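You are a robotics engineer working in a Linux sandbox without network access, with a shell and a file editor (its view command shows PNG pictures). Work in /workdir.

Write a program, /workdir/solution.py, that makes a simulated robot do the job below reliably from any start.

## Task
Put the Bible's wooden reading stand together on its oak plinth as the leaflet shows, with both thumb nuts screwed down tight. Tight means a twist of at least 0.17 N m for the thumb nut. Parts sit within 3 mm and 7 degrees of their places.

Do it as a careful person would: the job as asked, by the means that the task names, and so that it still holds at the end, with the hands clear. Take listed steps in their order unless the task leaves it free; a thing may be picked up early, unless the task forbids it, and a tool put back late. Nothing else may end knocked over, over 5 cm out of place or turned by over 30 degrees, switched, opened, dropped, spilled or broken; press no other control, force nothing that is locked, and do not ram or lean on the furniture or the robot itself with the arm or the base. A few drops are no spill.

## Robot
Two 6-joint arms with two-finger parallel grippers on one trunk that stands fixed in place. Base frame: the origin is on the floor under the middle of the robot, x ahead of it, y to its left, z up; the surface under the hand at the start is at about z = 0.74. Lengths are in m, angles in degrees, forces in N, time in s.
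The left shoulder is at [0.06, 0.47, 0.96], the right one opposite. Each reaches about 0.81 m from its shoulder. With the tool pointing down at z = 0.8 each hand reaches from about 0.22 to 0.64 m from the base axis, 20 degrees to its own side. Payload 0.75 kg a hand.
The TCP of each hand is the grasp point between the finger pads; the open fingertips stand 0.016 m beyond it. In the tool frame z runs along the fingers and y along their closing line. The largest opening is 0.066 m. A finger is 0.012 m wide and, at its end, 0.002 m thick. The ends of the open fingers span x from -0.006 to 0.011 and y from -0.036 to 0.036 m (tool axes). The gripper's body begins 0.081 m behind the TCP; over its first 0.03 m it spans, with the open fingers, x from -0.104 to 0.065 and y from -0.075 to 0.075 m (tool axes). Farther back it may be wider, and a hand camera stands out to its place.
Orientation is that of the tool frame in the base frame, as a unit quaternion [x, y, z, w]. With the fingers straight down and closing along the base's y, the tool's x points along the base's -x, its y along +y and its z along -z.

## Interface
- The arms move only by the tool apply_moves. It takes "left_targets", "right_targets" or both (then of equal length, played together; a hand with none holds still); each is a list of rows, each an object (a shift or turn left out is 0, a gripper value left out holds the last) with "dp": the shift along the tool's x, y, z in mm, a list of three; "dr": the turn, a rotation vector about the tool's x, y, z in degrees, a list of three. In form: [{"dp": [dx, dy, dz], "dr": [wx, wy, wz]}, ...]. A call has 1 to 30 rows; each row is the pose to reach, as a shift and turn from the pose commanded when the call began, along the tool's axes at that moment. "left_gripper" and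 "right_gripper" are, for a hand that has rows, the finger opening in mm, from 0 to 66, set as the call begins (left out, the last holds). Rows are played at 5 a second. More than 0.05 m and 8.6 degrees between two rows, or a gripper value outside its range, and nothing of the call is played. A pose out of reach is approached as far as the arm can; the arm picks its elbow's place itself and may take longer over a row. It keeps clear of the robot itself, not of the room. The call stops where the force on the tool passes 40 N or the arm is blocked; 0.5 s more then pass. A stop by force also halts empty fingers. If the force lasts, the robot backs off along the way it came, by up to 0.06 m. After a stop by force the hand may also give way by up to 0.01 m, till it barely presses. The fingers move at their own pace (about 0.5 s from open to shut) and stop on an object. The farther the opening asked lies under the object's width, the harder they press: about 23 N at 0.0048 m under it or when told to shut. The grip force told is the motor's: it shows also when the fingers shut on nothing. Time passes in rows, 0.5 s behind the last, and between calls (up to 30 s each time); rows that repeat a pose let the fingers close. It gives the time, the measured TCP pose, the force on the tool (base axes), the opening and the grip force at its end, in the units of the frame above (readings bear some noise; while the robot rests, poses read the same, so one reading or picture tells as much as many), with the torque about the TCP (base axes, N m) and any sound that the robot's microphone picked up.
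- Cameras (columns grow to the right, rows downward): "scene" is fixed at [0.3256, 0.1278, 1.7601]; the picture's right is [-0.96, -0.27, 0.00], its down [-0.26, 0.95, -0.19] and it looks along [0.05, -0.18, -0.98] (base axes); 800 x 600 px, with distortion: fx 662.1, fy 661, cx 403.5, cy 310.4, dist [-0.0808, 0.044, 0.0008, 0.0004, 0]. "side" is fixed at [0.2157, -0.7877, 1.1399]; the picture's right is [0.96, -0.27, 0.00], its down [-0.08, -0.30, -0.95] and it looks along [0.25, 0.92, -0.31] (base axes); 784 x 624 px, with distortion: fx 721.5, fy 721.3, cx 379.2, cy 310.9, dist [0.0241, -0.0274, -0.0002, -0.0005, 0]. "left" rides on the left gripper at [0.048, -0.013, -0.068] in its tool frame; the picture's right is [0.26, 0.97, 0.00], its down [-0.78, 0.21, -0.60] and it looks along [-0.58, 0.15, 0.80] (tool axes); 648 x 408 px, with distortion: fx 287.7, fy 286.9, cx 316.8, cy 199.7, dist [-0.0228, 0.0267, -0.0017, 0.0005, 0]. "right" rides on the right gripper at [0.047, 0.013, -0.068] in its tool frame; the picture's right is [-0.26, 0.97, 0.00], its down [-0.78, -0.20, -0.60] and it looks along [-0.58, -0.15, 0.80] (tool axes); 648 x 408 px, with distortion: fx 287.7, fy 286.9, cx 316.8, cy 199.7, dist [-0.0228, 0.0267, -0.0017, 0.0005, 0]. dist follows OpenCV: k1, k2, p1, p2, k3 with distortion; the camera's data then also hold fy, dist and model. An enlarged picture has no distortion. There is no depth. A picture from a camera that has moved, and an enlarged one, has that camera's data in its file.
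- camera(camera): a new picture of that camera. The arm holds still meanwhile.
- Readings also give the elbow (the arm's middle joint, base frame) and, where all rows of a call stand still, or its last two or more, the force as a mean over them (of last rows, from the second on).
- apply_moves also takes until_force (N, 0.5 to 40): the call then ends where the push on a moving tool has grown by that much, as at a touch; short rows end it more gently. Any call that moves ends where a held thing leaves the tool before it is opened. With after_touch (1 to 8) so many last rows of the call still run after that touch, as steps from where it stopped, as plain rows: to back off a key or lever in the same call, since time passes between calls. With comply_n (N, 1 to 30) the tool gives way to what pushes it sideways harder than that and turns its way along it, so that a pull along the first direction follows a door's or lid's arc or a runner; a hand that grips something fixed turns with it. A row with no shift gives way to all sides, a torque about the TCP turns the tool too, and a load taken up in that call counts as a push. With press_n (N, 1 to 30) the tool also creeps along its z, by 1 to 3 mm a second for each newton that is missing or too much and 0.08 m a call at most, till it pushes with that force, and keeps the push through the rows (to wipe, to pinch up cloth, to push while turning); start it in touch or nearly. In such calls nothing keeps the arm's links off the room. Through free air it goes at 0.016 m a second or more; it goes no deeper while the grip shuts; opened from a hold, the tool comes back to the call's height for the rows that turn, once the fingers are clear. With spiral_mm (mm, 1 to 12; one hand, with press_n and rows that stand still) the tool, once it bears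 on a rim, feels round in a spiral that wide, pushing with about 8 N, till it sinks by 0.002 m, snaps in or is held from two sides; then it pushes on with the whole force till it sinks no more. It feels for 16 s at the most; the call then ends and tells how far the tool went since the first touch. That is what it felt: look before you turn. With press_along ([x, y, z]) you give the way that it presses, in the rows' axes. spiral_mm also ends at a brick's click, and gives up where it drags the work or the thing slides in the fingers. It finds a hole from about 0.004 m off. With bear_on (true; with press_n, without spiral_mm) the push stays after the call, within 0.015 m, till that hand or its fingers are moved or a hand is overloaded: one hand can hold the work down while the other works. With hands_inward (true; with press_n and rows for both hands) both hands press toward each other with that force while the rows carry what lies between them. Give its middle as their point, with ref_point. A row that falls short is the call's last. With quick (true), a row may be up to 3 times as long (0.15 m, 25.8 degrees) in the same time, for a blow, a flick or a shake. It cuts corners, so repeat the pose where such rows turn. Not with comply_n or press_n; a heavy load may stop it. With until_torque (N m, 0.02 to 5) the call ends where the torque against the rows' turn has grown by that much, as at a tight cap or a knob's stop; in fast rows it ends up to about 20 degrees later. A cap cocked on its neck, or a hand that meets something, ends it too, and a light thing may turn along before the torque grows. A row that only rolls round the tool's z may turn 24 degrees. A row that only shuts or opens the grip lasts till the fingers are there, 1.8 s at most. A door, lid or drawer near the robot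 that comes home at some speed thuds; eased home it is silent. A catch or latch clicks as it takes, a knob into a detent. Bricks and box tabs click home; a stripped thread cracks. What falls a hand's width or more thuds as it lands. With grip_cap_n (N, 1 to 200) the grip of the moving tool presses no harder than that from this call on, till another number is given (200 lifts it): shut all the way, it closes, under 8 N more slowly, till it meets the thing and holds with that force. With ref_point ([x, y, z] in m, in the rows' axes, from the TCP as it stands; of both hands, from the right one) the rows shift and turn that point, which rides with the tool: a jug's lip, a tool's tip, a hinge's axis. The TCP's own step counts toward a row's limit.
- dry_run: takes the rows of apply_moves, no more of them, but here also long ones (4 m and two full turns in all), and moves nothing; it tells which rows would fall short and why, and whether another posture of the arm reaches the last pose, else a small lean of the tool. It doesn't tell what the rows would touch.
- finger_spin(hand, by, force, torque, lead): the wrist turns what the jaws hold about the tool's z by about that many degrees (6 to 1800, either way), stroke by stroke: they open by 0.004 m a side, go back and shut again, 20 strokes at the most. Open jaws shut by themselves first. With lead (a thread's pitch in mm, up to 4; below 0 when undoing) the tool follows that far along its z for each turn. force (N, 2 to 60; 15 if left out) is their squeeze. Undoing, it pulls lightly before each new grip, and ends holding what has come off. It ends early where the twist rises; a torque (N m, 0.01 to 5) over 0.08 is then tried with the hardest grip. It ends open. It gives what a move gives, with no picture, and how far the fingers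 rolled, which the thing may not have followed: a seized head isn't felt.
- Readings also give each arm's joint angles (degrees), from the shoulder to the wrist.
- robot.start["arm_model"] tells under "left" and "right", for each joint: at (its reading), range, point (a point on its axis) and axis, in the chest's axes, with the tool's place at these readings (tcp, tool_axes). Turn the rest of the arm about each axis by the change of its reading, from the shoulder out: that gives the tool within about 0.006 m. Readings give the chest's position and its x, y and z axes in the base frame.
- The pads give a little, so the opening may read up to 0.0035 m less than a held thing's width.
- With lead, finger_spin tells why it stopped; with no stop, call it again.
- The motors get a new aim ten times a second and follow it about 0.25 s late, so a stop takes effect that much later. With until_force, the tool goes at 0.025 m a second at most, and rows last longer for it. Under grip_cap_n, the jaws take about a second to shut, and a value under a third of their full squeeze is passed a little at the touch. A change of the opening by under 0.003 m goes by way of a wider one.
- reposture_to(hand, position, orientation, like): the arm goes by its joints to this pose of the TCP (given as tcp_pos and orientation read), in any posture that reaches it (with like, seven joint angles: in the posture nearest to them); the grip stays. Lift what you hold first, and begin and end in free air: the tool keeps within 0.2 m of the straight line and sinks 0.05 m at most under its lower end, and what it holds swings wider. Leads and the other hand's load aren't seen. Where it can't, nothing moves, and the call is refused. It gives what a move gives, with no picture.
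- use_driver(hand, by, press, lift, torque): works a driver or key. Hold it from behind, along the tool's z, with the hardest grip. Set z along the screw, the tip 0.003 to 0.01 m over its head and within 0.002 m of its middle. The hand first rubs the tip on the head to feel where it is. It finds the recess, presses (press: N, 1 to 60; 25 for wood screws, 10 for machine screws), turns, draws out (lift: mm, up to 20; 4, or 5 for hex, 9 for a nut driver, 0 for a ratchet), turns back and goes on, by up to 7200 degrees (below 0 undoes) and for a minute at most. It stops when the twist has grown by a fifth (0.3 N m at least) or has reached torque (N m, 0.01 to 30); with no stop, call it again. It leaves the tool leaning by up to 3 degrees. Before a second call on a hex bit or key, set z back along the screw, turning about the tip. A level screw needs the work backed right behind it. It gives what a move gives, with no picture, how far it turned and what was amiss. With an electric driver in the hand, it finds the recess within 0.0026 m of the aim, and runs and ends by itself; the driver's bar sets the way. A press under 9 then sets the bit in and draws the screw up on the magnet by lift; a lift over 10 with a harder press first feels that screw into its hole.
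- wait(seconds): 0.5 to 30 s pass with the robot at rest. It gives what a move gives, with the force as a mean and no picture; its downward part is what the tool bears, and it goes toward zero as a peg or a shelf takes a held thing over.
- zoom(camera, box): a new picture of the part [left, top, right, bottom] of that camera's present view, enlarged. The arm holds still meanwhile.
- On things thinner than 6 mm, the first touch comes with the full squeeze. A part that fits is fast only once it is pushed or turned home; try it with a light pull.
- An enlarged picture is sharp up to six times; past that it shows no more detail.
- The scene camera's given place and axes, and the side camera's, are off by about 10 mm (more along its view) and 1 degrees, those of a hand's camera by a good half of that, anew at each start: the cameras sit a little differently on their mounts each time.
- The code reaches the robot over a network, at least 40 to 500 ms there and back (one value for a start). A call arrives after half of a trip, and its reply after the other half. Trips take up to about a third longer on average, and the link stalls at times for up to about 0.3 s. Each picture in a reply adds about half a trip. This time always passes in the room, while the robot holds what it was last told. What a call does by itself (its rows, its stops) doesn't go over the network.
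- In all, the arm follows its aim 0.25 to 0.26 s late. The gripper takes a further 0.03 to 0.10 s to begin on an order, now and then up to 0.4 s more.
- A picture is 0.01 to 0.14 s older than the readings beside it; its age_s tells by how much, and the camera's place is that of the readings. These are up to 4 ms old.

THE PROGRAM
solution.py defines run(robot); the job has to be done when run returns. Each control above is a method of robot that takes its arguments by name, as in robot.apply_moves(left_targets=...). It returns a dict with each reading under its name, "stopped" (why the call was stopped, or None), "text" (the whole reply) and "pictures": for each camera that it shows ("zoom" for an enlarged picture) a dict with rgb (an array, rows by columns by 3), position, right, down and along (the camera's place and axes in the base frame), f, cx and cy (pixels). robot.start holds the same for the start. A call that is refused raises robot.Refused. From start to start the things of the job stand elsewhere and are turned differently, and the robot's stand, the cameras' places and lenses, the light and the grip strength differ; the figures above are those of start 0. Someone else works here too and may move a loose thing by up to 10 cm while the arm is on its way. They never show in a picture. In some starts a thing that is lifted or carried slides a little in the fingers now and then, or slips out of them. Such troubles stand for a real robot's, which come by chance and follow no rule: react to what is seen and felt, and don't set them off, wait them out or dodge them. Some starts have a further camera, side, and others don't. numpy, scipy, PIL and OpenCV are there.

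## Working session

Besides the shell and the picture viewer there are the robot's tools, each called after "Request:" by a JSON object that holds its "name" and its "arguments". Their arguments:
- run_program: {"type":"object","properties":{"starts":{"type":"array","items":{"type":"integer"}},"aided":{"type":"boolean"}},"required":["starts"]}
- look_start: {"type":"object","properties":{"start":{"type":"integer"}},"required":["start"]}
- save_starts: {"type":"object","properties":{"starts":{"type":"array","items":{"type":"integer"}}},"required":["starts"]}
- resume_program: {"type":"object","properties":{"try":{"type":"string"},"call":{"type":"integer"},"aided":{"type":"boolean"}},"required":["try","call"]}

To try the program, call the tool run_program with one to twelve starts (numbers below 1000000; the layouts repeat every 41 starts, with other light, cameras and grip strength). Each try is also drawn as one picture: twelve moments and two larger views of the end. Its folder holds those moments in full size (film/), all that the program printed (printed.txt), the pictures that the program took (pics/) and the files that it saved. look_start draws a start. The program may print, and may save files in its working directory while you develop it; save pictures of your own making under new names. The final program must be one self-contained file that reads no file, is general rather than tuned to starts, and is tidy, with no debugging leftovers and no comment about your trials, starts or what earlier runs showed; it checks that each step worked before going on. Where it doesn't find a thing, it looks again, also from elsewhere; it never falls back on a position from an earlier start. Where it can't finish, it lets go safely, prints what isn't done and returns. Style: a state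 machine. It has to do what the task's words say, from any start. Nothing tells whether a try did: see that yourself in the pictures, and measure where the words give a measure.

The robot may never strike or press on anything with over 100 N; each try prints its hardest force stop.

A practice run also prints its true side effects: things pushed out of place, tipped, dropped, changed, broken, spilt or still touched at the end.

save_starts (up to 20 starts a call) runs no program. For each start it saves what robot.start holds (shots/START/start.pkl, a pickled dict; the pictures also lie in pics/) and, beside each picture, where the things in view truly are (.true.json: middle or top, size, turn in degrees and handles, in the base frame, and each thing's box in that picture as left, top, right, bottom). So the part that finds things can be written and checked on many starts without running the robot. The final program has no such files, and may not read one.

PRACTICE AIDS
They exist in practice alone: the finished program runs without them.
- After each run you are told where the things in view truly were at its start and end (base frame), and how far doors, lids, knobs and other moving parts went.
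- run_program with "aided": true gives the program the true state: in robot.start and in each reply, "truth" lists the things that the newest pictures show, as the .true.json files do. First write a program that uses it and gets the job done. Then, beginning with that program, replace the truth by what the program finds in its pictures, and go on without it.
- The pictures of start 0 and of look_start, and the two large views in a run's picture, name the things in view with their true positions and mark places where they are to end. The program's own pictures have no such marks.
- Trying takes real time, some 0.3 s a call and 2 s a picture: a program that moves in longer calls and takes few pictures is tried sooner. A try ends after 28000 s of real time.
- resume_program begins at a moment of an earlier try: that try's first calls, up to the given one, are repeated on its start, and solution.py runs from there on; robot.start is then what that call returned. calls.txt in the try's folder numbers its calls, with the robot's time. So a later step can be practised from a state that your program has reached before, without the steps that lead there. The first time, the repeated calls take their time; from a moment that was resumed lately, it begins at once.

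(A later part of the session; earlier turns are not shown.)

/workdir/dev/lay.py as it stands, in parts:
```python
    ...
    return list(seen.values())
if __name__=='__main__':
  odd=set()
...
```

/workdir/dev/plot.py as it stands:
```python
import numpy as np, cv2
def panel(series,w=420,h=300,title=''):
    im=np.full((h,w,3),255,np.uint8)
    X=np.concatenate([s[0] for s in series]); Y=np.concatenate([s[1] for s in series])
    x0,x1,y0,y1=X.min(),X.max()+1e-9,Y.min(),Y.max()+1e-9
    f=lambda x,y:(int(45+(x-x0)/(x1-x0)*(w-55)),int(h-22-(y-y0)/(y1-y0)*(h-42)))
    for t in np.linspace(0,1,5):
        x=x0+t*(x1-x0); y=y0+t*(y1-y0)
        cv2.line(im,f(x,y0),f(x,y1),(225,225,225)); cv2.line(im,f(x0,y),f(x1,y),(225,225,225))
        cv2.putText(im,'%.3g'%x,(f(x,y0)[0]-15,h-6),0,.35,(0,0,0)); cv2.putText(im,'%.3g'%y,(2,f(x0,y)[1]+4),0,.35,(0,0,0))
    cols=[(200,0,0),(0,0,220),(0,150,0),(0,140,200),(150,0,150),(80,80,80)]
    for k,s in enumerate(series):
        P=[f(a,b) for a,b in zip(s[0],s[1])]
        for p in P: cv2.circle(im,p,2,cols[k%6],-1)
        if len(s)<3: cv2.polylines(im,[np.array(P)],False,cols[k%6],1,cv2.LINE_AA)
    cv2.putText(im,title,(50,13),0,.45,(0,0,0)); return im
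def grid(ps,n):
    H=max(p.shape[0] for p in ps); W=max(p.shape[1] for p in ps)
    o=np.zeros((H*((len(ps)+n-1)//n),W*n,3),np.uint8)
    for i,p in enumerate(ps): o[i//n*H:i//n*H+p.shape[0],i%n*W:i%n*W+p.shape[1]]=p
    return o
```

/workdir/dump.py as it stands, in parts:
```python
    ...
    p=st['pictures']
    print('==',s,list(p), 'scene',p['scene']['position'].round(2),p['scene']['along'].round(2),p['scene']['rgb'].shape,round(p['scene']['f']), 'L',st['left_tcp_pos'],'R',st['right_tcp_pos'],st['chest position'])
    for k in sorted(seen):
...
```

View /tmp/m.png

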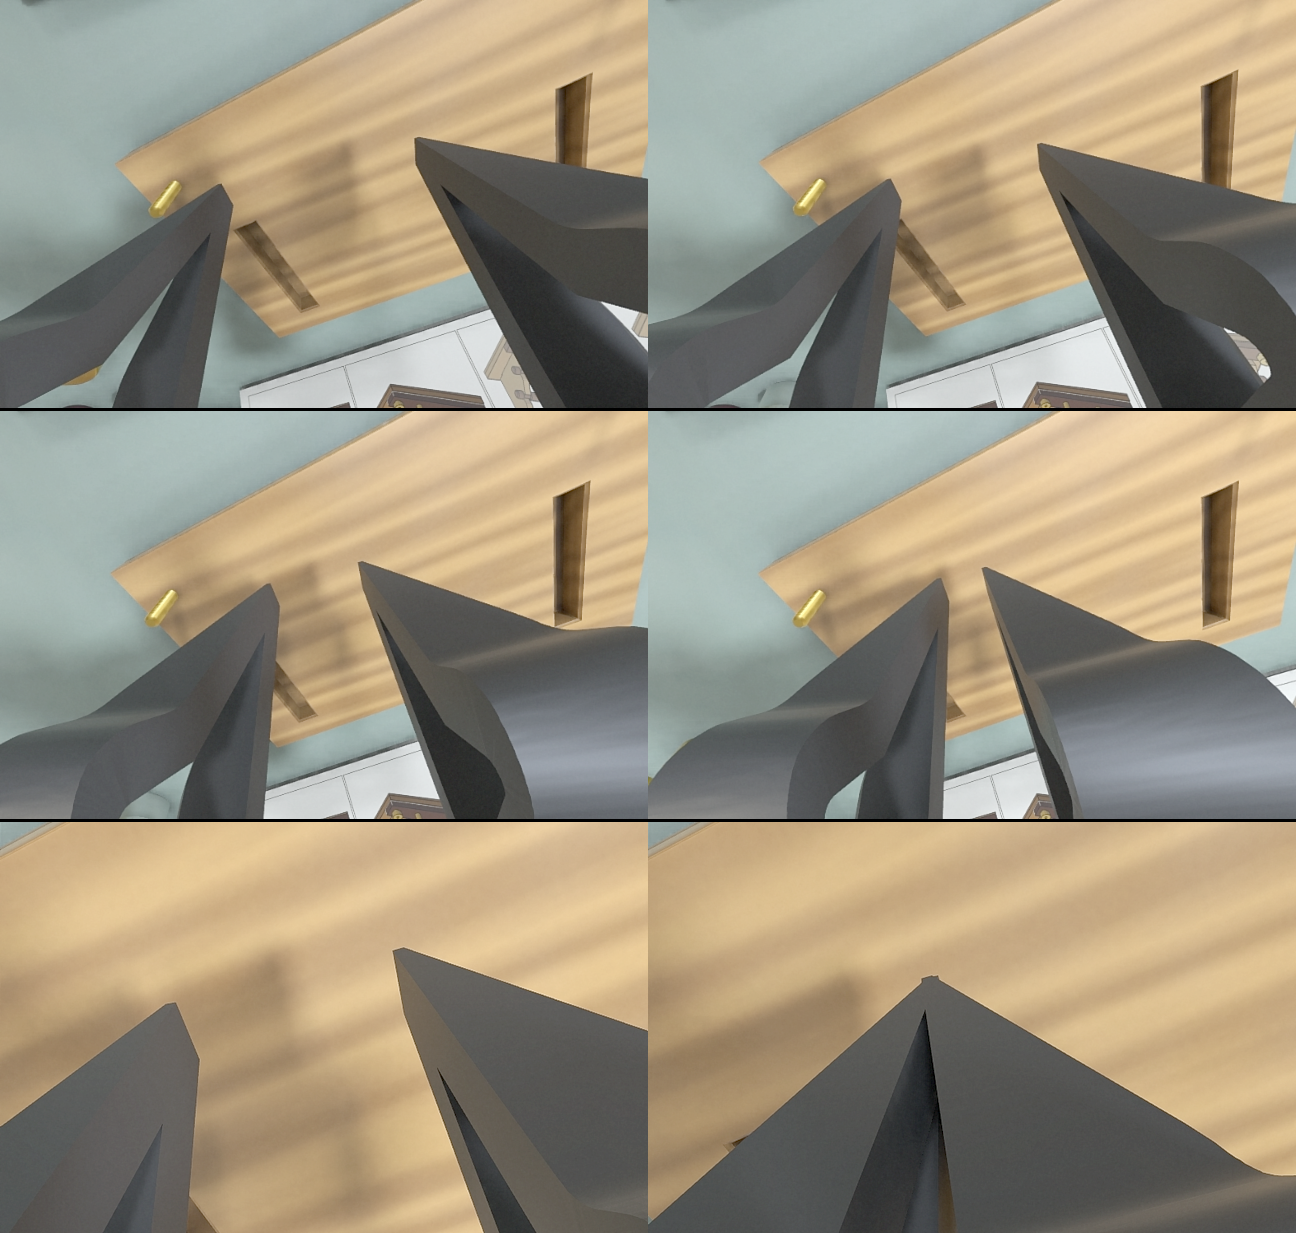

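View /tmp/m2.png

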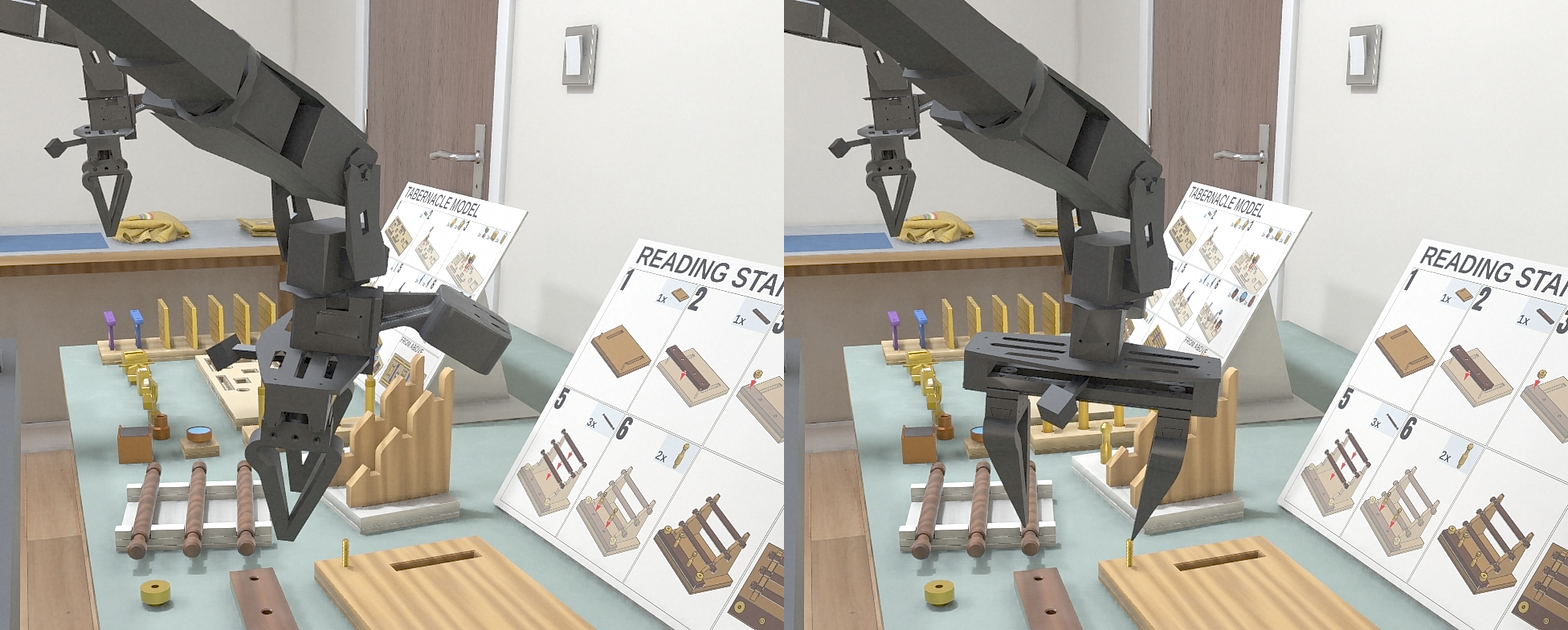

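```bash
cd /workdir; mkdir -p src; cat > src/a_geom.py <<'E'
import re

import cv2
import numpy as np
from scipy.spatial import ConvexHull
from scipy.spatial.transform import Rotation

MM = 0.001
DEG = np.pi / 180
EX, EY, EZ = np.eye(3)


# ---------------------------------------------------------------- geometry

def frame(rotation=None, place=(0, 0, 0)):
    pose = np.eye(4)
    if rotation is not None:
        pose[:3, :3] = rotation
    pose[:3, 3] = place
    return pose


def shift(x=0.0, y=0.0, z=0.0):
    return frame(None, (x, y, z))


def turn(vector):
    return Rotation.from_rotvec(vector).as_matrix()


def turn_vector(rotation):
    return Rotation.from_matrix(rotation).as_rotvec()


def spin(axis, angle, about=(0, 0, 0)):
    """The motion that turns by an angle round an axis through a point."""
    rotation = turn(np.asarray(axis, float) * angle)
    return frame(rotation, about - rotation @ about)


def inverse(pose):
    return frame(pose[:3, :3].T, -pose[:3, :3].T @ pose[:3, 3])


def carry(pose, points):
    return np.asarray(points, float) @ pose[:3, :3].T + pose[:3, 3]


def unit(vectors):
    vectors = np.asarray(vectors, float)
    return vectors / (np.linalg.norm(vectors, axis=-1, keepdims=True) + 1e-12)


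def length(vector):
    return float(np.linalg.norm(vector))


def wrap(angle, period=2 * np.pi):
    return (angle + period / 2) % period - period / 2


def heading(vector):
    return float(np.arctan2(vector[1], vector[0]))


def flat_pose(x, y, z, yaw):
    return frame(turn(EZ * yaw), (x, y, z))


def between(a, b, share):
    rotation = a[:3, :3] @ turn(share * turn_vector(a[:3, :3].T @ b[:3, :3]))
    return frame(rotation, a[:3, 3] + share * (b[:3, 3] - a[:3, 3]))


def apart(a, b):
    """Distance and angle between two poses."""
    return length(a[:3, 3] - b[:3, 3]), length(turn_vector(a[:3, :3].T @ b[:3, :3]))


def raised(pose, height):
    return shift(z=height) @ pose


def across(axis):
    """Two unit vectors at right angles to an axis and to each other."""
    first = unit(np.cross(axis, EX if abs(axis[0]) < 0.8 else EY))
    return first, np.cross(axis, first)
E
cat > src/b_shape.py <<'E'


# ------------------------------------------------------------------ shapes

MAT, OAK, WALNUT, BRASS, WHITE, BLACK = range(6)
# Each material as (log red/green, log green/blue, log brightness).
COLOURS = np.array([(-0.14, 0.03, 0.0), (0.28, 0.45, 0.0), (0.33, 0.2, -0.55),
                    (0.2, 0.95, 0.0), (0.0, 0.0, 0.35), (-0.02, -0.03, -0.95)])


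class Shape:
    """A thing as convex solids, which hide what is behind, and as edges. Built in mm."""

    def __init__(self, material):
        self.material = material
        self.solids, self.cones = [], []
        self.points, self.tangents, self.pits = (np.zeros((0, 3)) for _ in range(3))

    def solid(self, corners, material=None):
        corners = np.asarray(corners, float) * MM
        planes = np.unique(ConvexHull(corners).equations.round(7), axis=0)
        middle = corners.mean(0)
        radius = np.linalg.norm(corners - middle, axis=1).max()
        self.solids.append((planes, middle, radius, material or self.material, corners))

    def edge(self, points, tangents, pits):
        self.points = np.vstack([self.points, points * MM])
        self.tangents = np.vstack([self.tangents, np.broadcast_to(tangents, points.shape)])
        self.pits = np.vstack([self.pits, np.broadcast_to(pits, points.shape)])

    def line(self, a, b, pit=(0, 0, 0), spacing=2.5):
        """A straight edge; pit points to its darker side where it is the rim of a hollow."""
        a, b = np.array(a, float), np.array(b, float)
        count = max(1, round(length(b - a) / spacing))
        self.edge(a + np.outer((np.arange(count) + 0.5) / count, b - a), unit(b - a), pit)

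    def ring(self, centre, axis, radius, pit=False):
        u, v = across(axis)
        angles = np.linspace(0, 2 * np.pi, max(16, round(radius * 3)), endpoint=False)
        out = np.outer(np.cos(angles), u) + np.outer(np.sin(angles), v)
        self.edge(centre + radius * out, np.cross(axis, out), -out * pit)

    def box(self, low, high):
        (x0, y0, z0), (x1, y1, z1) = low, high
        outline = [(x0, y0), (x1, y0), (x1, y1), (x0, y1)]
        self.solid([(x, y, z) for x, y in outline for z in (z0, z1)])
        for a, b in zip(outline, outline[1:] + outline[:1]):
            self.line((*a, z0), (*b, z0))
            self.line((*a, z1), (*b, z1))
            self.line((*a, z0), (*a, z1))

    def slot(self, x, y, z, half_x, half_y):
        outline = [(-half_x, -half_y), (half_x, -half_y), (half_x, half_y), (-half_x, half_y)]
        for a, b in zip(outline, outline[1:] + outline[:1]):
            inward = -unit((a[0] + b[0], a[1] + b[1], 0))
            self.line((x + a[0], y + a[1], z), (x + b[0], y + b[1], z), inward)

    def turned(self, foot, axis, profile, material=None, rings=()):
        """A round body from (place along the axis, radius) pairs."""
        u, v = across(axis)
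        angles = np.arange(16) * np.pi / 8
        out = np.outer(np.cos(angles), u) + np.outer(np.sin(angles), v)
        for (s0, r0), (s1, r1) in zip(profile, profile[1:]):
            a, b = foot + axis * s0, foot + axis * s1
            if s1 > s0:
                self.solid(np.vstack([a + r0 * out, b + r1 * out]), material)
                self.cones.append((a * MM, b * MM, r0 * MM, r1 * MM))
        for s, radius in profile:
            if s in rings:
                self.ring(foot + axis * s, axis, radius)

    def edges(self, eye):
        """Points, tangents and pit sides of all edges, with the outlines seen from eye."""
        points, tangents = [self.points], [self.tangents]
        for a, b, r0, r1 in self.cones:
            height, axis = length(b - a), unit(b - a)
            level = (eye - a) @ axis
            out = eye - a - level * axis
            cosine = (r0 + (r1 - r0) * level / height) / (length(out) + 1e-9)
            if abs(cosine) > 0.95:
                continue
            count = max(1, round(height / min(3 * MM, max(1.2 * MM, height / 20))))
            shares = (np.arange(count) + 0.5) / count
            for sign in (1, -1):
                way = cosine * unit(out) + sign * np.sqrt(1 - cosine ** 2) * np.cross(axis, unit(out))
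                start, end = a + r0 * way, b + r1 * way
                points.append(start + np.outer(shares, end - start))
                tangents.append(np.tile(unit(end - start), (count, 1)))
        points = np.vstack(points)
        pits = np.vstack([self.pits, np.zeros((len(points) - len(self.pits), 3))])
        return points, np.vstack(tangents), pits
E
cat > src/d_fit.py <<'E'


# ----------------------------------------------- fitting shapes to pictures

class Slack:
    """What is unknown about a pose: shifts along and turns round three axes at a pivot."""

    def __init__(self, pivot, millimetres, degrees, axes=np.eye(3)):
        self.pivot, self.axes = np.array(pivot, float), axes
        self.scale = np.r_[np.ones(3) * millimetres * MM, np.ones(3) * degrees * DEG]
        self.value = np.zeros(6)
        self.spread = np.ones(6)

    def motion(self):
        step = self.value * self.scale
        rotation = turn(self.axes @ step[3:])
        return frame(rotation, self.pivot + self.axes @ step[:3] - rotation @ self.pivot)

    def effect(self, points, gradients):
        """How the measures with these gradients at these points change with each unknown."""
        arms = points - carry(self.motion(), self.pivot)
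        return np.hstack([gradients @ self.axes, np.cross(arms, gradients) @ self.axes]) * self.scale


class Placed:
    """Something with a guessed pose, moved by its slacks from the first to the last."""

    def __init__(self, guess, slacks=()):
        self.guess, self.slacks = guess, list(slacks)

    @property
    def pose(self):
        pose = self.guess
        for slack in self.slacks:
            pose = slack.motion() @ pose
        return pose


class Body(Placed):
    """A shape in the room. One that is not measured only hides others."""

    def __init__(self, shape, guess, slacks=(), measured=True, margin=0.0):
        super().__init__(guess, slacks)
        self.shape, self.measured, self.margin = shape, measured, margin
        self.support, self.seen = 0.0, 0.0


class View(Placed):
    """A picture, with the pose that its camera is thought to have."""

    def __init__(self, picture, guess=None, slacks=()):
        axes = np.array([picture["right"], picture["down"], picture["along"]], float).T
        self.told = frame(turn(turn_vector(axes)), picture["position"])
        super().__init__(self.told if guess is None else guess, slacks)
        self.focal = np.array([picture["f"], picture.get("fy", picture["f"])], float)
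        self.centre = np.array([picture["cx"], picture["cy"]], float)
        self.distortion = np.array(picture.get("dist", np.zeros(5)), float)
        self.rgb = cv2.GaussianBlur(np.asarray(picture["rgb"], np.float32), (0, 0), 0.6)
        self.size = np.array(self.rgb.shape[1::-1])

    def pixels(self, local):
        """Pixels of points given in the camera's frame; far off for those out of its field."""
        depth = np.maximum(local[..., 2], 1e-4)
        x, y = local[..., 0] / depth, local[..., 1] / depth
        k1, k2, p1, p2, k3 = self.distortion
        r2 = np.minimum(x * x + y * y, 2.5)
        radial = 1 + r2 * (k1 + r2 * (k2 + r2 * k3))
        bent = np.stack([x * radial + 2 * p1 * x * y + p2 * (r2 + 2 * x * x),
                         y * radial + 2 * p2 * x * y + p1 * (r2 + 2 * y * y)], -1)
        return np.clip(bent * self.focal + self.centre, -1e4, 1e4)

    def project(self, points):
        return self.pixels(carry(inverse(self.pose), points))

    def inside(self, pixels, border=3):
        return np.all((pixels >= border) & (pixels <= self.size - 1 - border), axis=-1)

    def sample(self, pixels):
        pixels = pixels.astype(np.float32)
        return cv2.remap(self.rgb, pixels[..., 0], pixels[..., 1], cv2.INTER_LINEAR,
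                         borderMode=cv2.BORDER_REPLICATE)


def tones(rgb):
    """Colours as (log red/green, log green/blue, log brightness)."""
    logs = np.log(rgb + 8)
    return np.stack([logs[..., 0] - logs[..., 1], logs[..., 1] - logs[..., 2],
                     np.log(rgb.mean(-1) + 8)], -1)


def cast(eye, targets, bodies, shrink=0.0):
    """For rays from eye through targets: the first hit's range (1 at the target), material, normal."""
    reach = np.full(len(targets), np.inf)
    material = np.full(len(targets), MAT)
    normal = np.zeros((len(targets), 3))
    for body in bodies:
        pose = body.pose
        origin = carry(inverse(pose), eye)
        rays = (targets - eye) @ pose[:3, :3]
        ways = unit(rays)
        for planes, middle, radius, stuff, _ in body.shape.solids:
            offset = middle - origin
            near = np.flatnonzero(offset @ offset - (ways @ offset) ** 2 < (radius + body.margin) ** 2)
            if not len(near):
                continue
            slopes = rays[near] @ planes[:, :3].T + 1e-12
            ranges = -(planes[:, :3] @ origin + planes[:, 3] + shrink - body.margin) / slopes
            entries = np.where(slopes < 0, ranges, -np.inf)
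            entry = entries.max(1)
            hit = (entry < np.where(slopes > 0, ranges, np.inf).min(1)) & (entry > 0) & (entry < reach[near])
            reach[near[hit]], material[near[hit]] = entry[hit], stuff
            normal[near[hit]] = planes[entries[hit].argmax(1), :3] @ pose[:3, :3].T
    return reach, material, normal


class Edges:
    """The model edges that a view should show, and the picture's edges near each of them."""

    CHOICES = 4

    def __init__(self, view, bodies, slacks, radius):
        self.view = view
        camera = view.pose
        eye = camera[:3, 3]
        parts = []
        for index, body in enumerate(bodies):
            if body.measured:
                pose = body.pose
                points, tangents, pits = body.shape.edges(carry(inverse(pose), eye))
                parts.append(np.hstack([carry(pose, points), tangents @ pose[:3, :3].T,
                                        pits @ pose[:3, :3].T, np.full((len(points), 1), index)]))
        table = np.vstack(parts)
        table = table[view.inside(view.project(table[:, :3]))]
        table = table[cast(eye, table[:, :3], bodies, 0.25 * MM)[0] > 1]
        points, tangents, pits = table[:, :3], table[:, 3:6], table[:, 6:9]
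        distance = np.linalg.norm(points - eye, axis=1)
        outward = np.cross(unit(points - eye), tangents)
        squareness = np.linalg.norm(outward, axis=1)
        outward = unit(outward)
        aside = outward * np.maximum(0.7 * MM, 1.5 * distance / view.focal[0])[:, None]
        far_a, stuff_a, normal_a = cast(eye, points - aside, bodies)
        far_b, stuff_b, normal_b = cast(eye, points + aside, bodies)

        contrast = COLOURS[stuff_b] - COLOURS[stuff_a]
        differ = stuff_a != stuff_b
        pit = np.sum(pits * outward, 1)
        is_pit = ~differ & (np.abs(pit) > 0.15) & (stuff_a != MAT)
        gap = np.abs(np.minimum(far_a, 9) - np.minimum(far_b, 9)) * distance
        crease = ~differ & (stuff_a != MAT) & ((np.sum(normal_a * normal_b, 1) < 0.75) | (gap > 15 * MM))
        contrast[is_pit] = np.outer(-np.sign(pit[is_pit]), (0, 0, 0.3))
        weight = np.select([differ, is_pit, crease], [1.0, 0.6, 0.4]) * np.clip(squareness * 1.5, 0, 1)
        own = np.array([body.shape.material for body in bodies])[table[:, 9].astype(int)]
        weight[((stuff_a == BLACK) | (stuff_b == BLACK)) != (own == BLACK)] = 0
        weight[(own == BLACK) & ~differ] = 0
        weight[np.minimum(far_a, far_b) < 1 - 8 * MM / distance] = 0

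        keep = weight > 0.1
        points, tangents, outward = points[keep], tangents[keep], outward[keep]
        self.points, self.weight, self.contrast = points, weight[keep], contrast[keep]
        self.owner = table[keep, 9].astype(int)
        self.pixels = view.project(points)
        self.along = unit(view.project(points + 1e-4 * tangents) - self.pixels)
        self.normal = self.along[:, ::-1] * (1, -1)
        growth = np.sum((view.project(points + 1e-4 * outward) - self.pixels) * self.normal, 1) / 1e-4
        self.normal *= np.sign(growth)[:, None]
        gradients = outward * np.abs(growth)[:, None]
        self.jacobian = np.zeros((len(points), 6 * len(slacks)))
        for k, slack in enumerate(slacks):
            sign = np.array([(slack in body.slacks) - (slack in view.slacks) for body in bodies])
            self.jacobian[:, 6 * k:6 * k + 6] = slack.effect(points, gradients) * sign[self.owner, None]
        self.offsets, self.strengths = self.search(radius)

    def search(self, radius):
        if not len(self.points):
            return np.zeros((0, self.CHOICES)), np.zeros((0, self.CHOICES))
        steps = np.arange(-radius - 3, radius + 4)
        line = self.pixels[:, None] + steps[:, None] * self.normal[:, None]
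        rgb = sum(self.view.sample(line + t * self.along[:, None]) for t in (-2, -1, 0, 1, 2)) / 5
        tone = tones(rgb)
        slope = np.linalg.norm(rgb[:, 2:] - rgb[:, :-2], axis=2)
        before, here, after = slope[:, 1:-3], slope[:, 2:-2], slope[:, 3:-1]
        peak = (here >= before) & (here > after) & self.view.inside(line[:, 3:-3])
        refined = steps[3:-3] + 0.5 * (before - after) / np.minimum(before - 2 * here + after, -1e-6)
        change = (tone[:, 6:] + tone[:, 5:-1] - tone[:, :-6] - tone[:, 1:-5]) / 2
        sharp = tone[:, 4:-2, 2] - tone[:, 2:-4, 2]
        trust = np.where(np.abs(self.contrast[:, 2:]) > 0.7, (1, 1, 0.3), (1, 1, 0.08))
        template = self.contrast * trust
        match = np.einsum("nsc,nc->ns", change, template) / (np.sum(template * self.contrast, 1) + 1e-9)[:, None]
        coloured = np.abs(self.contrast[:, :2]).sum(1) > 0
        shading = np.where(self.contrast[:, 2:] == 0, np.abs(sharp), sharp * np.sign(self.contrast[:, 2:]))
        strength = np.where(coloured[:, None], np.minimum(match * 1.6, 1) * np.minimum(here / 14, 1),
                            (shading - 0.03) / 0.14)
        strength = np.clip(strength, 0, 1) * peak
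        rank = strength * (0.7 + 0.3 * here / (here.max(1, keepdims=True) + 1e-9))
        best = np.argsort(-rank * (1 - 0.3 * np.abs(steps[3:-3]) / radius), axis=1)[:, :self.CHOICES]
        return np.take_along_axis(refined * peak, best, 1), np.take_along_axis(rank, best, 1)


def settle(jacobian, weight, offsets, strengths, values, starts, widths):
    """Pulls each start to the nearest pose at which model and picture edges meet; gives the best."""
    size = len(values)
    steps = starts - values
    for width in widths:
        misses = offsets - (steps @ jacobian.T)[:, :, None]
        votes = strengths * np.exp(-0.5 * np.minimum((misses / width) ** 2, 40))
        total = votes.sum(2)
        miss = (votes * misses).sum(2) / total.clip(1e-9)
        trust = weight * total / (total + 0.2) / (2 * width ** 2)
        information = (jacobian.T * trust[:, None]) @ jacobian + np.eye(size)
        pull = (trust * miss) @ jacobian - (values + steps)
        steps = steps + np.linalg.solve(information, pull[:, :, None])[:, :, 0]
    misses = offsets - (steps @ jacobian.T)[:, :, None]
    agreement = (strengths * np.exp(-0.5 * np.minimum((misses / max(1.5, widths[-1])) ** 2, 40))).max(2)
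    best = np.argmax(agreement @ weight - 0.7 * np.sum((values + steps) ** 2, 1))
    return values + steps[best], agreement[best], information[best]


def fit(views, bodies, radius=30):
    """Moves the slacks of views and bodies till the shapes lie on the pictures' edges.

    Each body is left with how much of its edges was in sight (seen) and the share
    of those that the pictures bear out (support).
    """
    slacks = list(dict.fromkeys(s for placed in views + bodies for s in placed.slacks))
    random = np.random.default_rng(1)
    rounds = [r for r in (radius, radius // 2) if r > 8] + [8, 4]
    for number, reach in enumerate(rounds):
        found = [Edges(view, bodies, slacks, reach) for view in views]
        jacobian, weight, offsets, strengths, owner = (
            np.concatenate([getattr(edges, name) for edges in found])
            for name in ("jacobian", "weight", "offsets", "strengths", "owner"))
        values = np.concatenate([slack.value for slack in slacks])
        starts = values[None]
        if reach > 8 and len(weight):
            scatter = random.normal(size=(15, len(values)))
            moved = np.sqrt(np.mean((scatter @ jacobian.T) ** 2))
            starts = np.vstack([starts, values + scatter * min(1.2, 0.45 * reach / (moved + 1e-9))])
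        widths = np.geomspace(reach / 3.5, max(0.9, reach / 14), 9)
        values, agreement, information = settle(jacobian, weight, offsets, strengths, values, starts, widths)
        spread = np.sqrt(np.diag(np.linalg.inv(information)))
        for k, slack in enumerate(slacks):
            slack.value, slack.spread = values[6 * k:6 * k + 6], spread[6 * k:6 * k + 6]
    for index, body in enumerate(bodies):
        mine = owner == index
        body.seen = float(weight[mine].sum())
        body.support = float(agreement[mine] @ weight[mine]) / (body.seen + 1e-9)
    return found
E
cat > dev/lib.py <<'E'
import glob,pickle,sys,os
sys.path.insert(0,'/workdir/dev')
exec(''.join(open(f).read() for f in sorted(glob.glob('/workdir/src/[a-e]_*.py'))))
from plot import panel,grid
np.set_printoptions(precision=3,suppress=True,linewidth=200)
def overlay(view,bodies,S=2,peaks=True,crop=False,gamma=.8):
    im=cv2.resize((255*(view.rgb[:,:,::-1]/255)**gamma).astype(np.uint8),None,fx=S,fy=S,interpolation=cv2.INTER_CUBIC)
    e=Edges(view,bodies,[],4)
    ag=(e.strengths*np.exp(-.5*(e.offsets/1.5)**2)).max(1) if len(e.points) else []
    for p,a in zip(e.pixels,ag):
        q=((p+.5)*S-.5)*16
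        cv2.circle(im,(int(q[0]),int(q[1])),18,(255,60,0) if a>.4 else (0,0,255),-1,cv2.LINE_AA,4)
    if crop and len(e.points):
        lo=np.maximum((e.pixels.min(0)-15)*S,0).astype(int); hi=((e.pixels.max(0)+15)*S).astype(int); im=im[lo[1]:hi[1],lo[0]:hi[0]]
    return im
def load(f): return pickle.load(open(f,'rb'))[0]
def desc(T): return 'p%s r%s'%((T[:3,3]*1000).round(1),(turn_vector(T[:3,:3])/DEG).round(2))
def loadpng(f):
    import json
    p=json.load(open(f[:-4]+'.json')); p['rgb']=cv2.imread(f)[:,:,::-1]; return p
E
cat > src/c_parts.py <<'E'


STUDS = [(-102, -58), (102, -58)]


def plinth_shape():
    shape = Shape(OAK)
    shape.box((-120, -80, 0), (120, 80, 18))
    for x in (-85, 85):
        shape.slot(x, 20, 18, 7.5, 41.5)
    for x, y in STUDS:
        shape.turned(np.array([x, y, 0]), EZ, [(18, 3), (42, 3), (44, 1.8)], BRASS, rings=(44,))
    return shape


def ledge_shape():
    shape = Shape(WALNUT)
    shape.box((-120, -19, 0), (120, 19, 14))
    for x in (-102, -40, 40, 102):
        shape.ring(np.array([x, 0, 14]), EZ, 4.5, pit=True)
    return shape


PLINTH, LEDGE = plinth_shape(), ledge_shape()
E
cat > dev/t1.py <<'E'
from lib import *
import time
P=flat_pose(.511,-.111,.74,-85*DEG); Lg=flat_pose(.362,-.109,.74,-92*DEG)
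ims=[]
for n in 'r0 r1 r2 r3 r4 r5 r6 r7'.split():
    v=View(load(f'/workdir/runs/006_start0/{n}.pkl')); s=Slack(carry(v.told,(0,0,.085)),6,2.5); v.slacks=[s]
    b=[Body(PLINTH,P),Body(LEDGE,Lg,[Slack(Lg[:3,3],np.array([1,1,0]),np.array([0,0,1]))])]
    t=time.time(); fit([v],b,40)
    print(n,round(time.time()-t,2),[(round(x.seen),round(x.support,2)) for x in b],'base',(s.value*s.scale)[:3]*1000,(s.value*s.scale)[3:]/DEG, 'cam',desc(inverse(v.told)@v.pose))
    ims.append(overlay(v,b,S=1.3))
cv2.imwrite('/tmp/m.png',grid([ims[i] for i in (0,2,4,6)],2))
E
cd dev; python3 t1.py
```

```text
r0 0.22 [(547, 0.73), (147, 0.77)] base [-7.585  0.037  3.413] [ 5.05   3.934 -4.046] cam p[-3.3  3.7 -6.8] r[5.11 0.68 5.55]
r1 0.16 [(569, 0.57), (137, 0.75)] base [-6.466 -1.555  3.695] [ 4.854  3.775 -5.205] cam p[-3.4  4.8 -6.1] r[ 4.9  -0.12  6.4 ]
r2 0.14 [(564, 0.57), (206, 0.81)] base [-7.612 -3.054  2.79 ] [ 5.089  3.089 -6.36 ] cam p[-2.4 -2.5 -7. ] r[1.66 0.84 8.51]
r3 0.17 [(564, 0.67), (262, 0.61)] base [-6.108 -0.135  3.64 ] [ 4.015  4.174 -4.548] cam p[-1.   6.7 -5.4] r[ 5.7  -1.97  4.23]
r4 0.11 [(530, 0.83), (270, 0.31)] base [-1.788 -8.179  2.821] [ 5.252  3.899 -6.059] cam p[ -0.6 -11.1  -7. ] r[-4.04  0.47  7.93]
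r5 0.15 [(549, 0.53), (311, 0.71)] base [-8.714  0.765  4.225] [ 3.91   3.535 -6.538] cam p[ 0.5  2.2 -8.2] r[ 4.39 -1.56  6.99]
r6 0.12 [(337, 0.42), (311, 0.47)] base [-6.786 -3.652  4.273] [ 3.792  4.022 -6.447] cam p[-3.2  5.4 -6.4] r[ 4.89 -1.71  6.73]
r7 0.11 [(568, 0.58), (128, 0.76)] base [-6.466 -1.519  3.349] [ 4.878  3.709 -5.253] cam p[-3.2  4.4 -6. ] r[ 4.76 -0.21  6.51]
```

View /tmp/m.png

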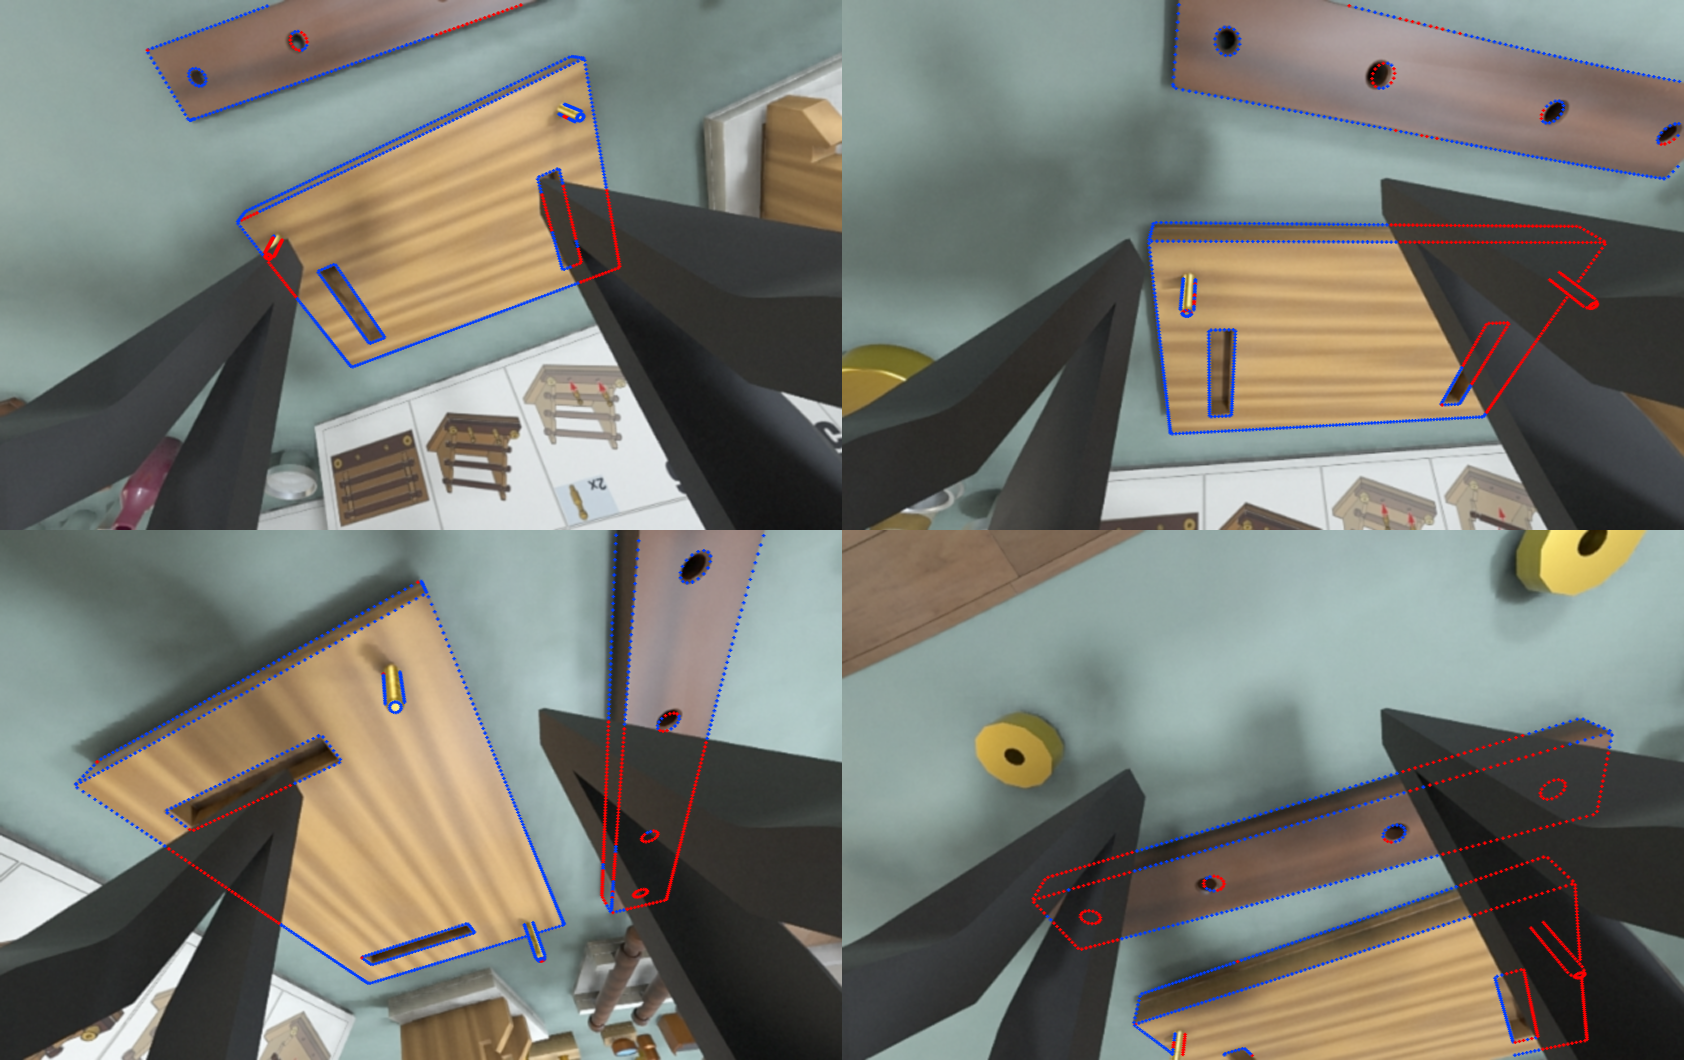

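```bash
cd /workdir/dev; cat >> lib.py <<'E'
def ortho(view,T,xr,yr,S=6,step=10,gamma=.8):
    xs=np.arange(xr[0]*S,xr[1]*S)/S; ys=np.arange(yr[1]*S,yr[0]*S,-1)/S
    X,Y=np.meshgrid(xs,ys); pts=carry(T,np.stack([X,Y,0*X],-1)*MM)
    o=np.ascontiguousarray((255*(view.sample(view.project(pts))[:,:,::-1]/255)**gamma).astype(np.uint8)); g=o.copy()
    for x in range(-300,301,step):
        cv2.line(g,((x-xr[0])*S,0),((x-xr[0])*S,9999),(255,0,0),1); cv2.line(g,(0,(yr[1]-x)*S),(9999,(yr[1]-x)*S),(255,0,0),1)
    o=cv2.addWeighted(o,.65,g,.35,0)
    for x in range(-300,301,step):
        cv2.putText(o,str(x),((x-xr[0])*S+2,12),0,.4,(0,0,160)); cv2.putText(o,str(x),(2,(yr[1]-x)*S-2),0,.4,(0,0,160))
    return o
E
cat > t2.py <<'E'
from lib import *
P=flat_pose(.511,-.111,.74,-85*DEG); Lg=flat_pose(.362,-.109,.74,-92*DEG); B=flat_pose(.529,.185,.74,-82*DEG)
pic=lambda i:loadpng(f'/workdir/runs/003_start0/pics/{i:03d}_zoom.png')
blk=Shape(WHITE); blk.box((-95,-55,0),(95,55,18))
v=View(pic(8)); s=Slack(v.told[:3,3],10,1); v.slacks=[s]
pl=lambda T:[Slack(T[:3,3],np.array([.5,.5,0]),np.array([0,0,.4]))]
b=[Body(PLINTH,P,pl(P)),Body(LEDGE,Lg,pl(Lg))]
fit([v],b,60); print([(x.seen,x.support) for x in b],s.value)
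v3=View(pic(6),v.pose); v4=View(pic(7),v.pose)
s3=Slack(v.told[:3,3],1,.1); v3.slacks=[s3]; bb=[Body(blk,B,pl(B))]; fit([v3],bb,30); print(bb[0].support,s3.value)
B=bb[0].pose
for c in [(.539,.121,.746),(.531,.181,.746),(.493,.241,.746),(.549,.249,.746)]: print(carry(inverse(B),c)*1000)
F=frame(np.array([[0,0,1],[1,0,0],[0,1,0.]]))
a=ortho(v3,B@shift(.071,0,.006)@F,(-65,65),(0,150),S=7)
b_=ortho(v3,B@shift(-.06,-.028,.006)@F,(-20,20),(0,70),S=12,step=5)
c=ortho(v4,flat_pose(.283,-.003,.74,-5*DEG-90*DEG)@F,(-25,25),(-10,30),S=10,step=5)
vl=View(load('/workdir/runs/006_start0/l4.pkl'))
o=np.zeros((1050,1420,3),np.uint8); o[:,:910]=a; o[:640,920:1400]=b_[100:740]; o[650:,920:]=c
cv2.imwrite('/tmp/m.png',o)
E
python3 t2.py
```

```text
[(588.0225299291419, 0.7977613631236009), (270.5936800356435, 0.7165429014453041)] [-0.41   0.309  1.186 -0.935  0.34  -0.32 ]
0.5943528323255514 [-0.837 -1.539 -0.204  0.556 -0.61   0.615]
[65.12  0.8   6.  ]
[4.59  1.168 6.   ]
[-60.085 -28.177   6.   ]
[-60.27   28.392   6.   ]
```

View /tmp/m.png

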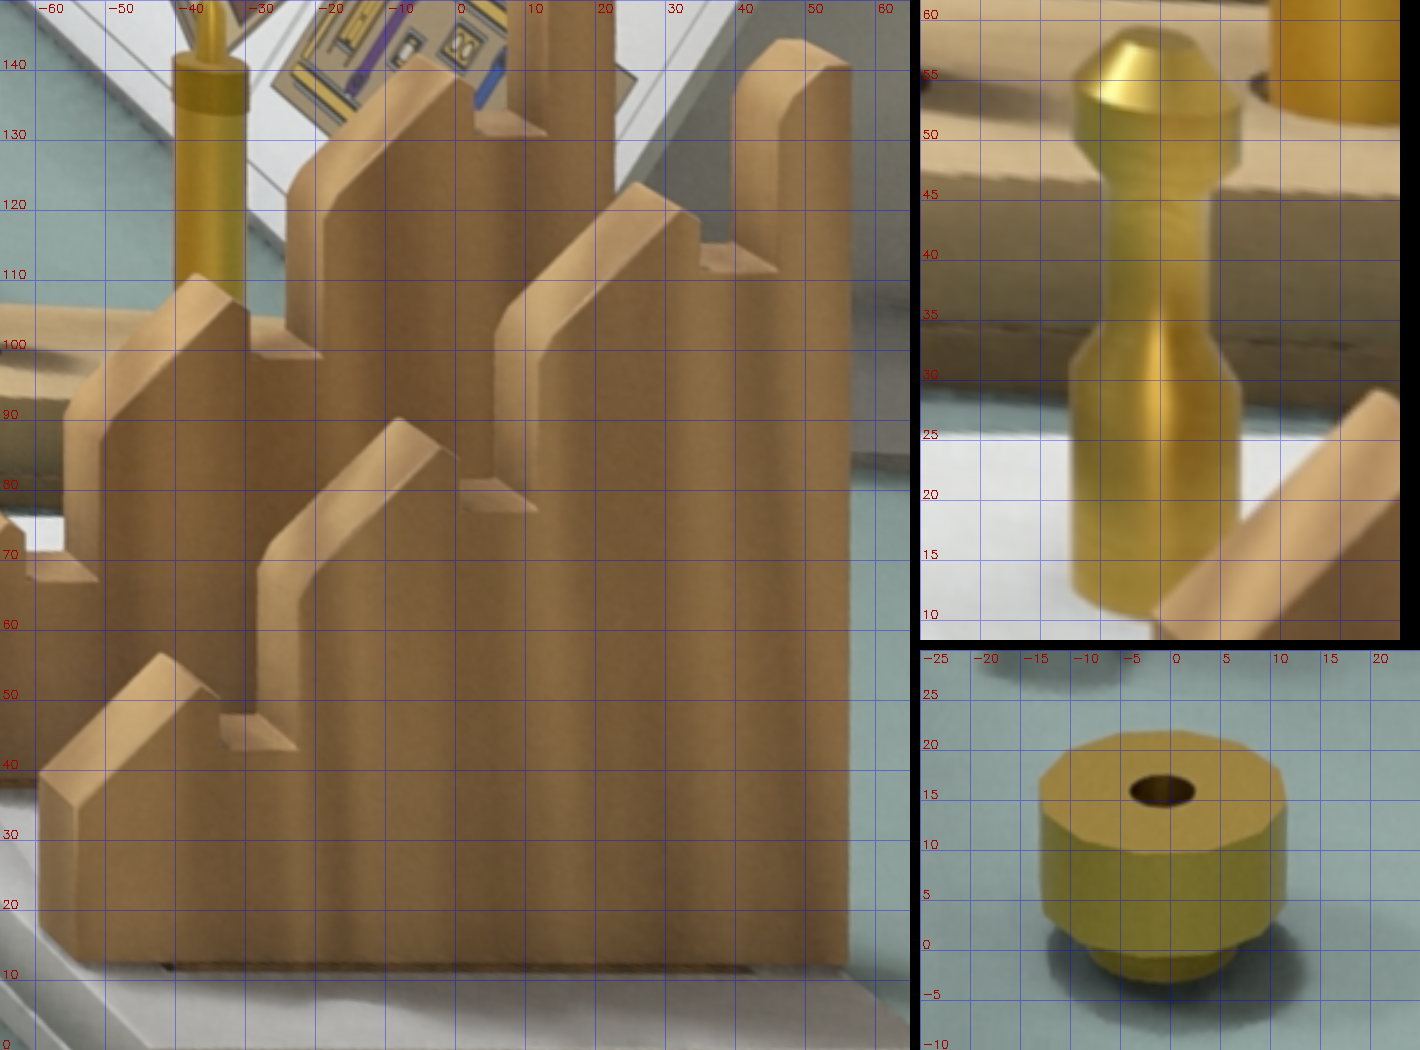

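```bash
cd /workdir/dev; cat > pfit.py <<'E'
from lib import *
from scipy.spatial import cKDTree
def pfit(params,free,scenes,iters=4,radius=4,first=12,sig=3.):
    """scenes: list of functions(params)->(views,bodies) keeping their slacks between calls"""
    params=dict(params); p0=dict(params)
    for it in range(iters):
        H=np.eye(len(free))/sig**2; g=-np.array([params[k]-p0[k] for k in free])/sig**2; sup=[]; res=[]
        for sc in scenes:
            views,bodies=sc(params); fit(views,bodies,first if it<2 else 8)
            sup.append(np.round([b.support for b in bodies if b.measured],2))
            slacks=list(dict.fromkeys(s for p in views+bodies for s in p.slacks))
            A=[];Bm=[];r=[];w=[]
            pert=[sc({**params,k:params[k]+1e-3})[1] for k in free]
            for v in views:
                e=Edges(v,bodies,slacks,radius+(4 if it<2 else 0))
                if not len(e.points): continue
                wd=(3,2,1.2,1,1,1,1,1)[it]
                votes=e.strengths*np.exp(-.5*(e.offsets/wd)**2); tot=votes.sum(1)
                J=np.zeros((len(e.points),len(free))); eye=v.pose[:3,3]
                for i,b in enumerate(bodies):
                    m=e.owner==i
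                    if not m.any(): continue
                    pts=lambda b:carry(b.pose,b.shape.edges(carry(inverse(b.pose),eye))[0])
                    base=pts(b); idx=cKDTree(base).query(e.points[m])[1]
                    for k in range(len(free)):
                        q=pts(pert[k][i])
                        if len(q)==len(base): J[m,k]=np.sum((v.project(q[idx])-v.project(base[idx]))*e.normal[m],1)/1e-3
                A.append(J);Bm.append(e.jacobian);r.append((votes*e.offsets).sum(1)/tot.clip(1e-9));w.append(e.weight*tot/(tot+.2))
            A,Bm,r,w=map(np.concatenate,(A,Bm,r,w)); z=np.concatenate([s.value for s in slacks])
            C=np.linalg.inv((Bm.T*w)@Bm+np.eye(len(z))); AB=(A.T*w)@Bm
            H+=(A.T*w)@A-AB@C@AB.T; g+=(A.T*w)@r-AB@C@((Bm.T*w)@r-z); res.append(np.sqrt((w*r*r).sum()/w.sum()))
        d=np.linalg.solve(H,g)
        for k,x in zip(free,d): params[k]+=x
    sd=np.sqrt(np.diag(np.linalg.inv(H)))
    print({k:'%.2f+-%.2f'%(params[k],s) for k,s in zip(free,sd)}); print('rms',np.mean(res).round(2),'support',np.mean(np.concatenate(sup)).round(2))
    return params
E
cat > t3.py <<'E'
from pfit import *
# rough triangulation of finger corners from start 0, right camera
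from scipy.optimize import least_squares
MOUNT={}
for h,s in(('right',1),('left',-1)):
    MOUNT[h]=frame(turn(turn_vector(np.array([[-.2559*s,.9667,0],[-.7757,-.2053*s,-.5967],[-.5769,-.1529*s,.8025]]).T)),(.0475,.0127*s,-.0675))
if __name__=='__main__':
  V={o:View(load(f'/workdir/runs/008_start0/f{o}.pkl'),MOUNT['right']) for o in(66,50,30,14)}
  obs={'A':[(66,-1,220,184),(66,1,415,139),(30,-1,270,173),(30,1,359,152),(14,-1,294,168),(14,1,335,158)],
     'B':[(66,-1,233,205),(66,1,416,162),(30,-1,279,194),(30,1,362,175),(14,-1,300,190)]}
  for n,ob in obs.items():
    f=lambda x:np.concatenate([V[o].project(np.array([x[0],s*(x[1]+o/2),x[2]])*MM)-(u,v) for o,s,u,v in ob])
    r=least_squares(f,[0,0,10]); print(n,r.x,r.fun.round(1))
  def lines(pts,n):
    for z in(-10,-30):
      def f(x):
        out=[]
        for o,s,a,b in pts:
            p=V[o].project(np.array([x[0],s*(x[1]+o/2),z])*MM); d=unit(np.subtract(b,a)); out.append(d[0]*(p-a)[1]-d[1]*(p-a)[0])
        return out
      r=least_squares(f,[0,0]); print(n,z,r.x,r.fun.round(1))
  lines([(66,-1,(218,184),(0,318)),(66,1,(420,138),(648,177)),(30,-1,(267,173),(100,298)),(30,1,(364,151),(560,217)),(14,-1,(291,168),(130,295)),(14,1,(338,157),(495,228))],'outer')
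  lines([(66,-1,(233,205),(198,408)),(66,1,(416,162),(541,408)),(30,-1,(279,194),(263,408)),(30,1,(362,175),(446,408)),(14,-1,(300,190),(295,408))],'inner')
E
python3 t3.py
```

```text
A [ 3.474 -0.243 14.132] [ 1.   0.4  2.1 -0.3  0.6 -0.2 -0.1  0.2 -0.3 -0.6 -0.9 -0. ]
B [-5.053 -0.525 13.731] [-0.9 -1.   2.   1.2  0.8 -0.4  0.6  0.4  2.  -1.3]
outer -10 [ 8.586 11.442] [-1.2  0.1  1.1  0.7  1.   0. ]
outer -30 [12.45  20.515] [-2.1  0.4  2.5  1.1  1.2 -0.2]
inner -10 [-14.99    2.108] [ 0.6 -1.  -0.8 -0.5 -1.4]
inner -30 [-23.064   4.228] [ 0.4 -1.  -0.9 -0.2 -0.9]
```

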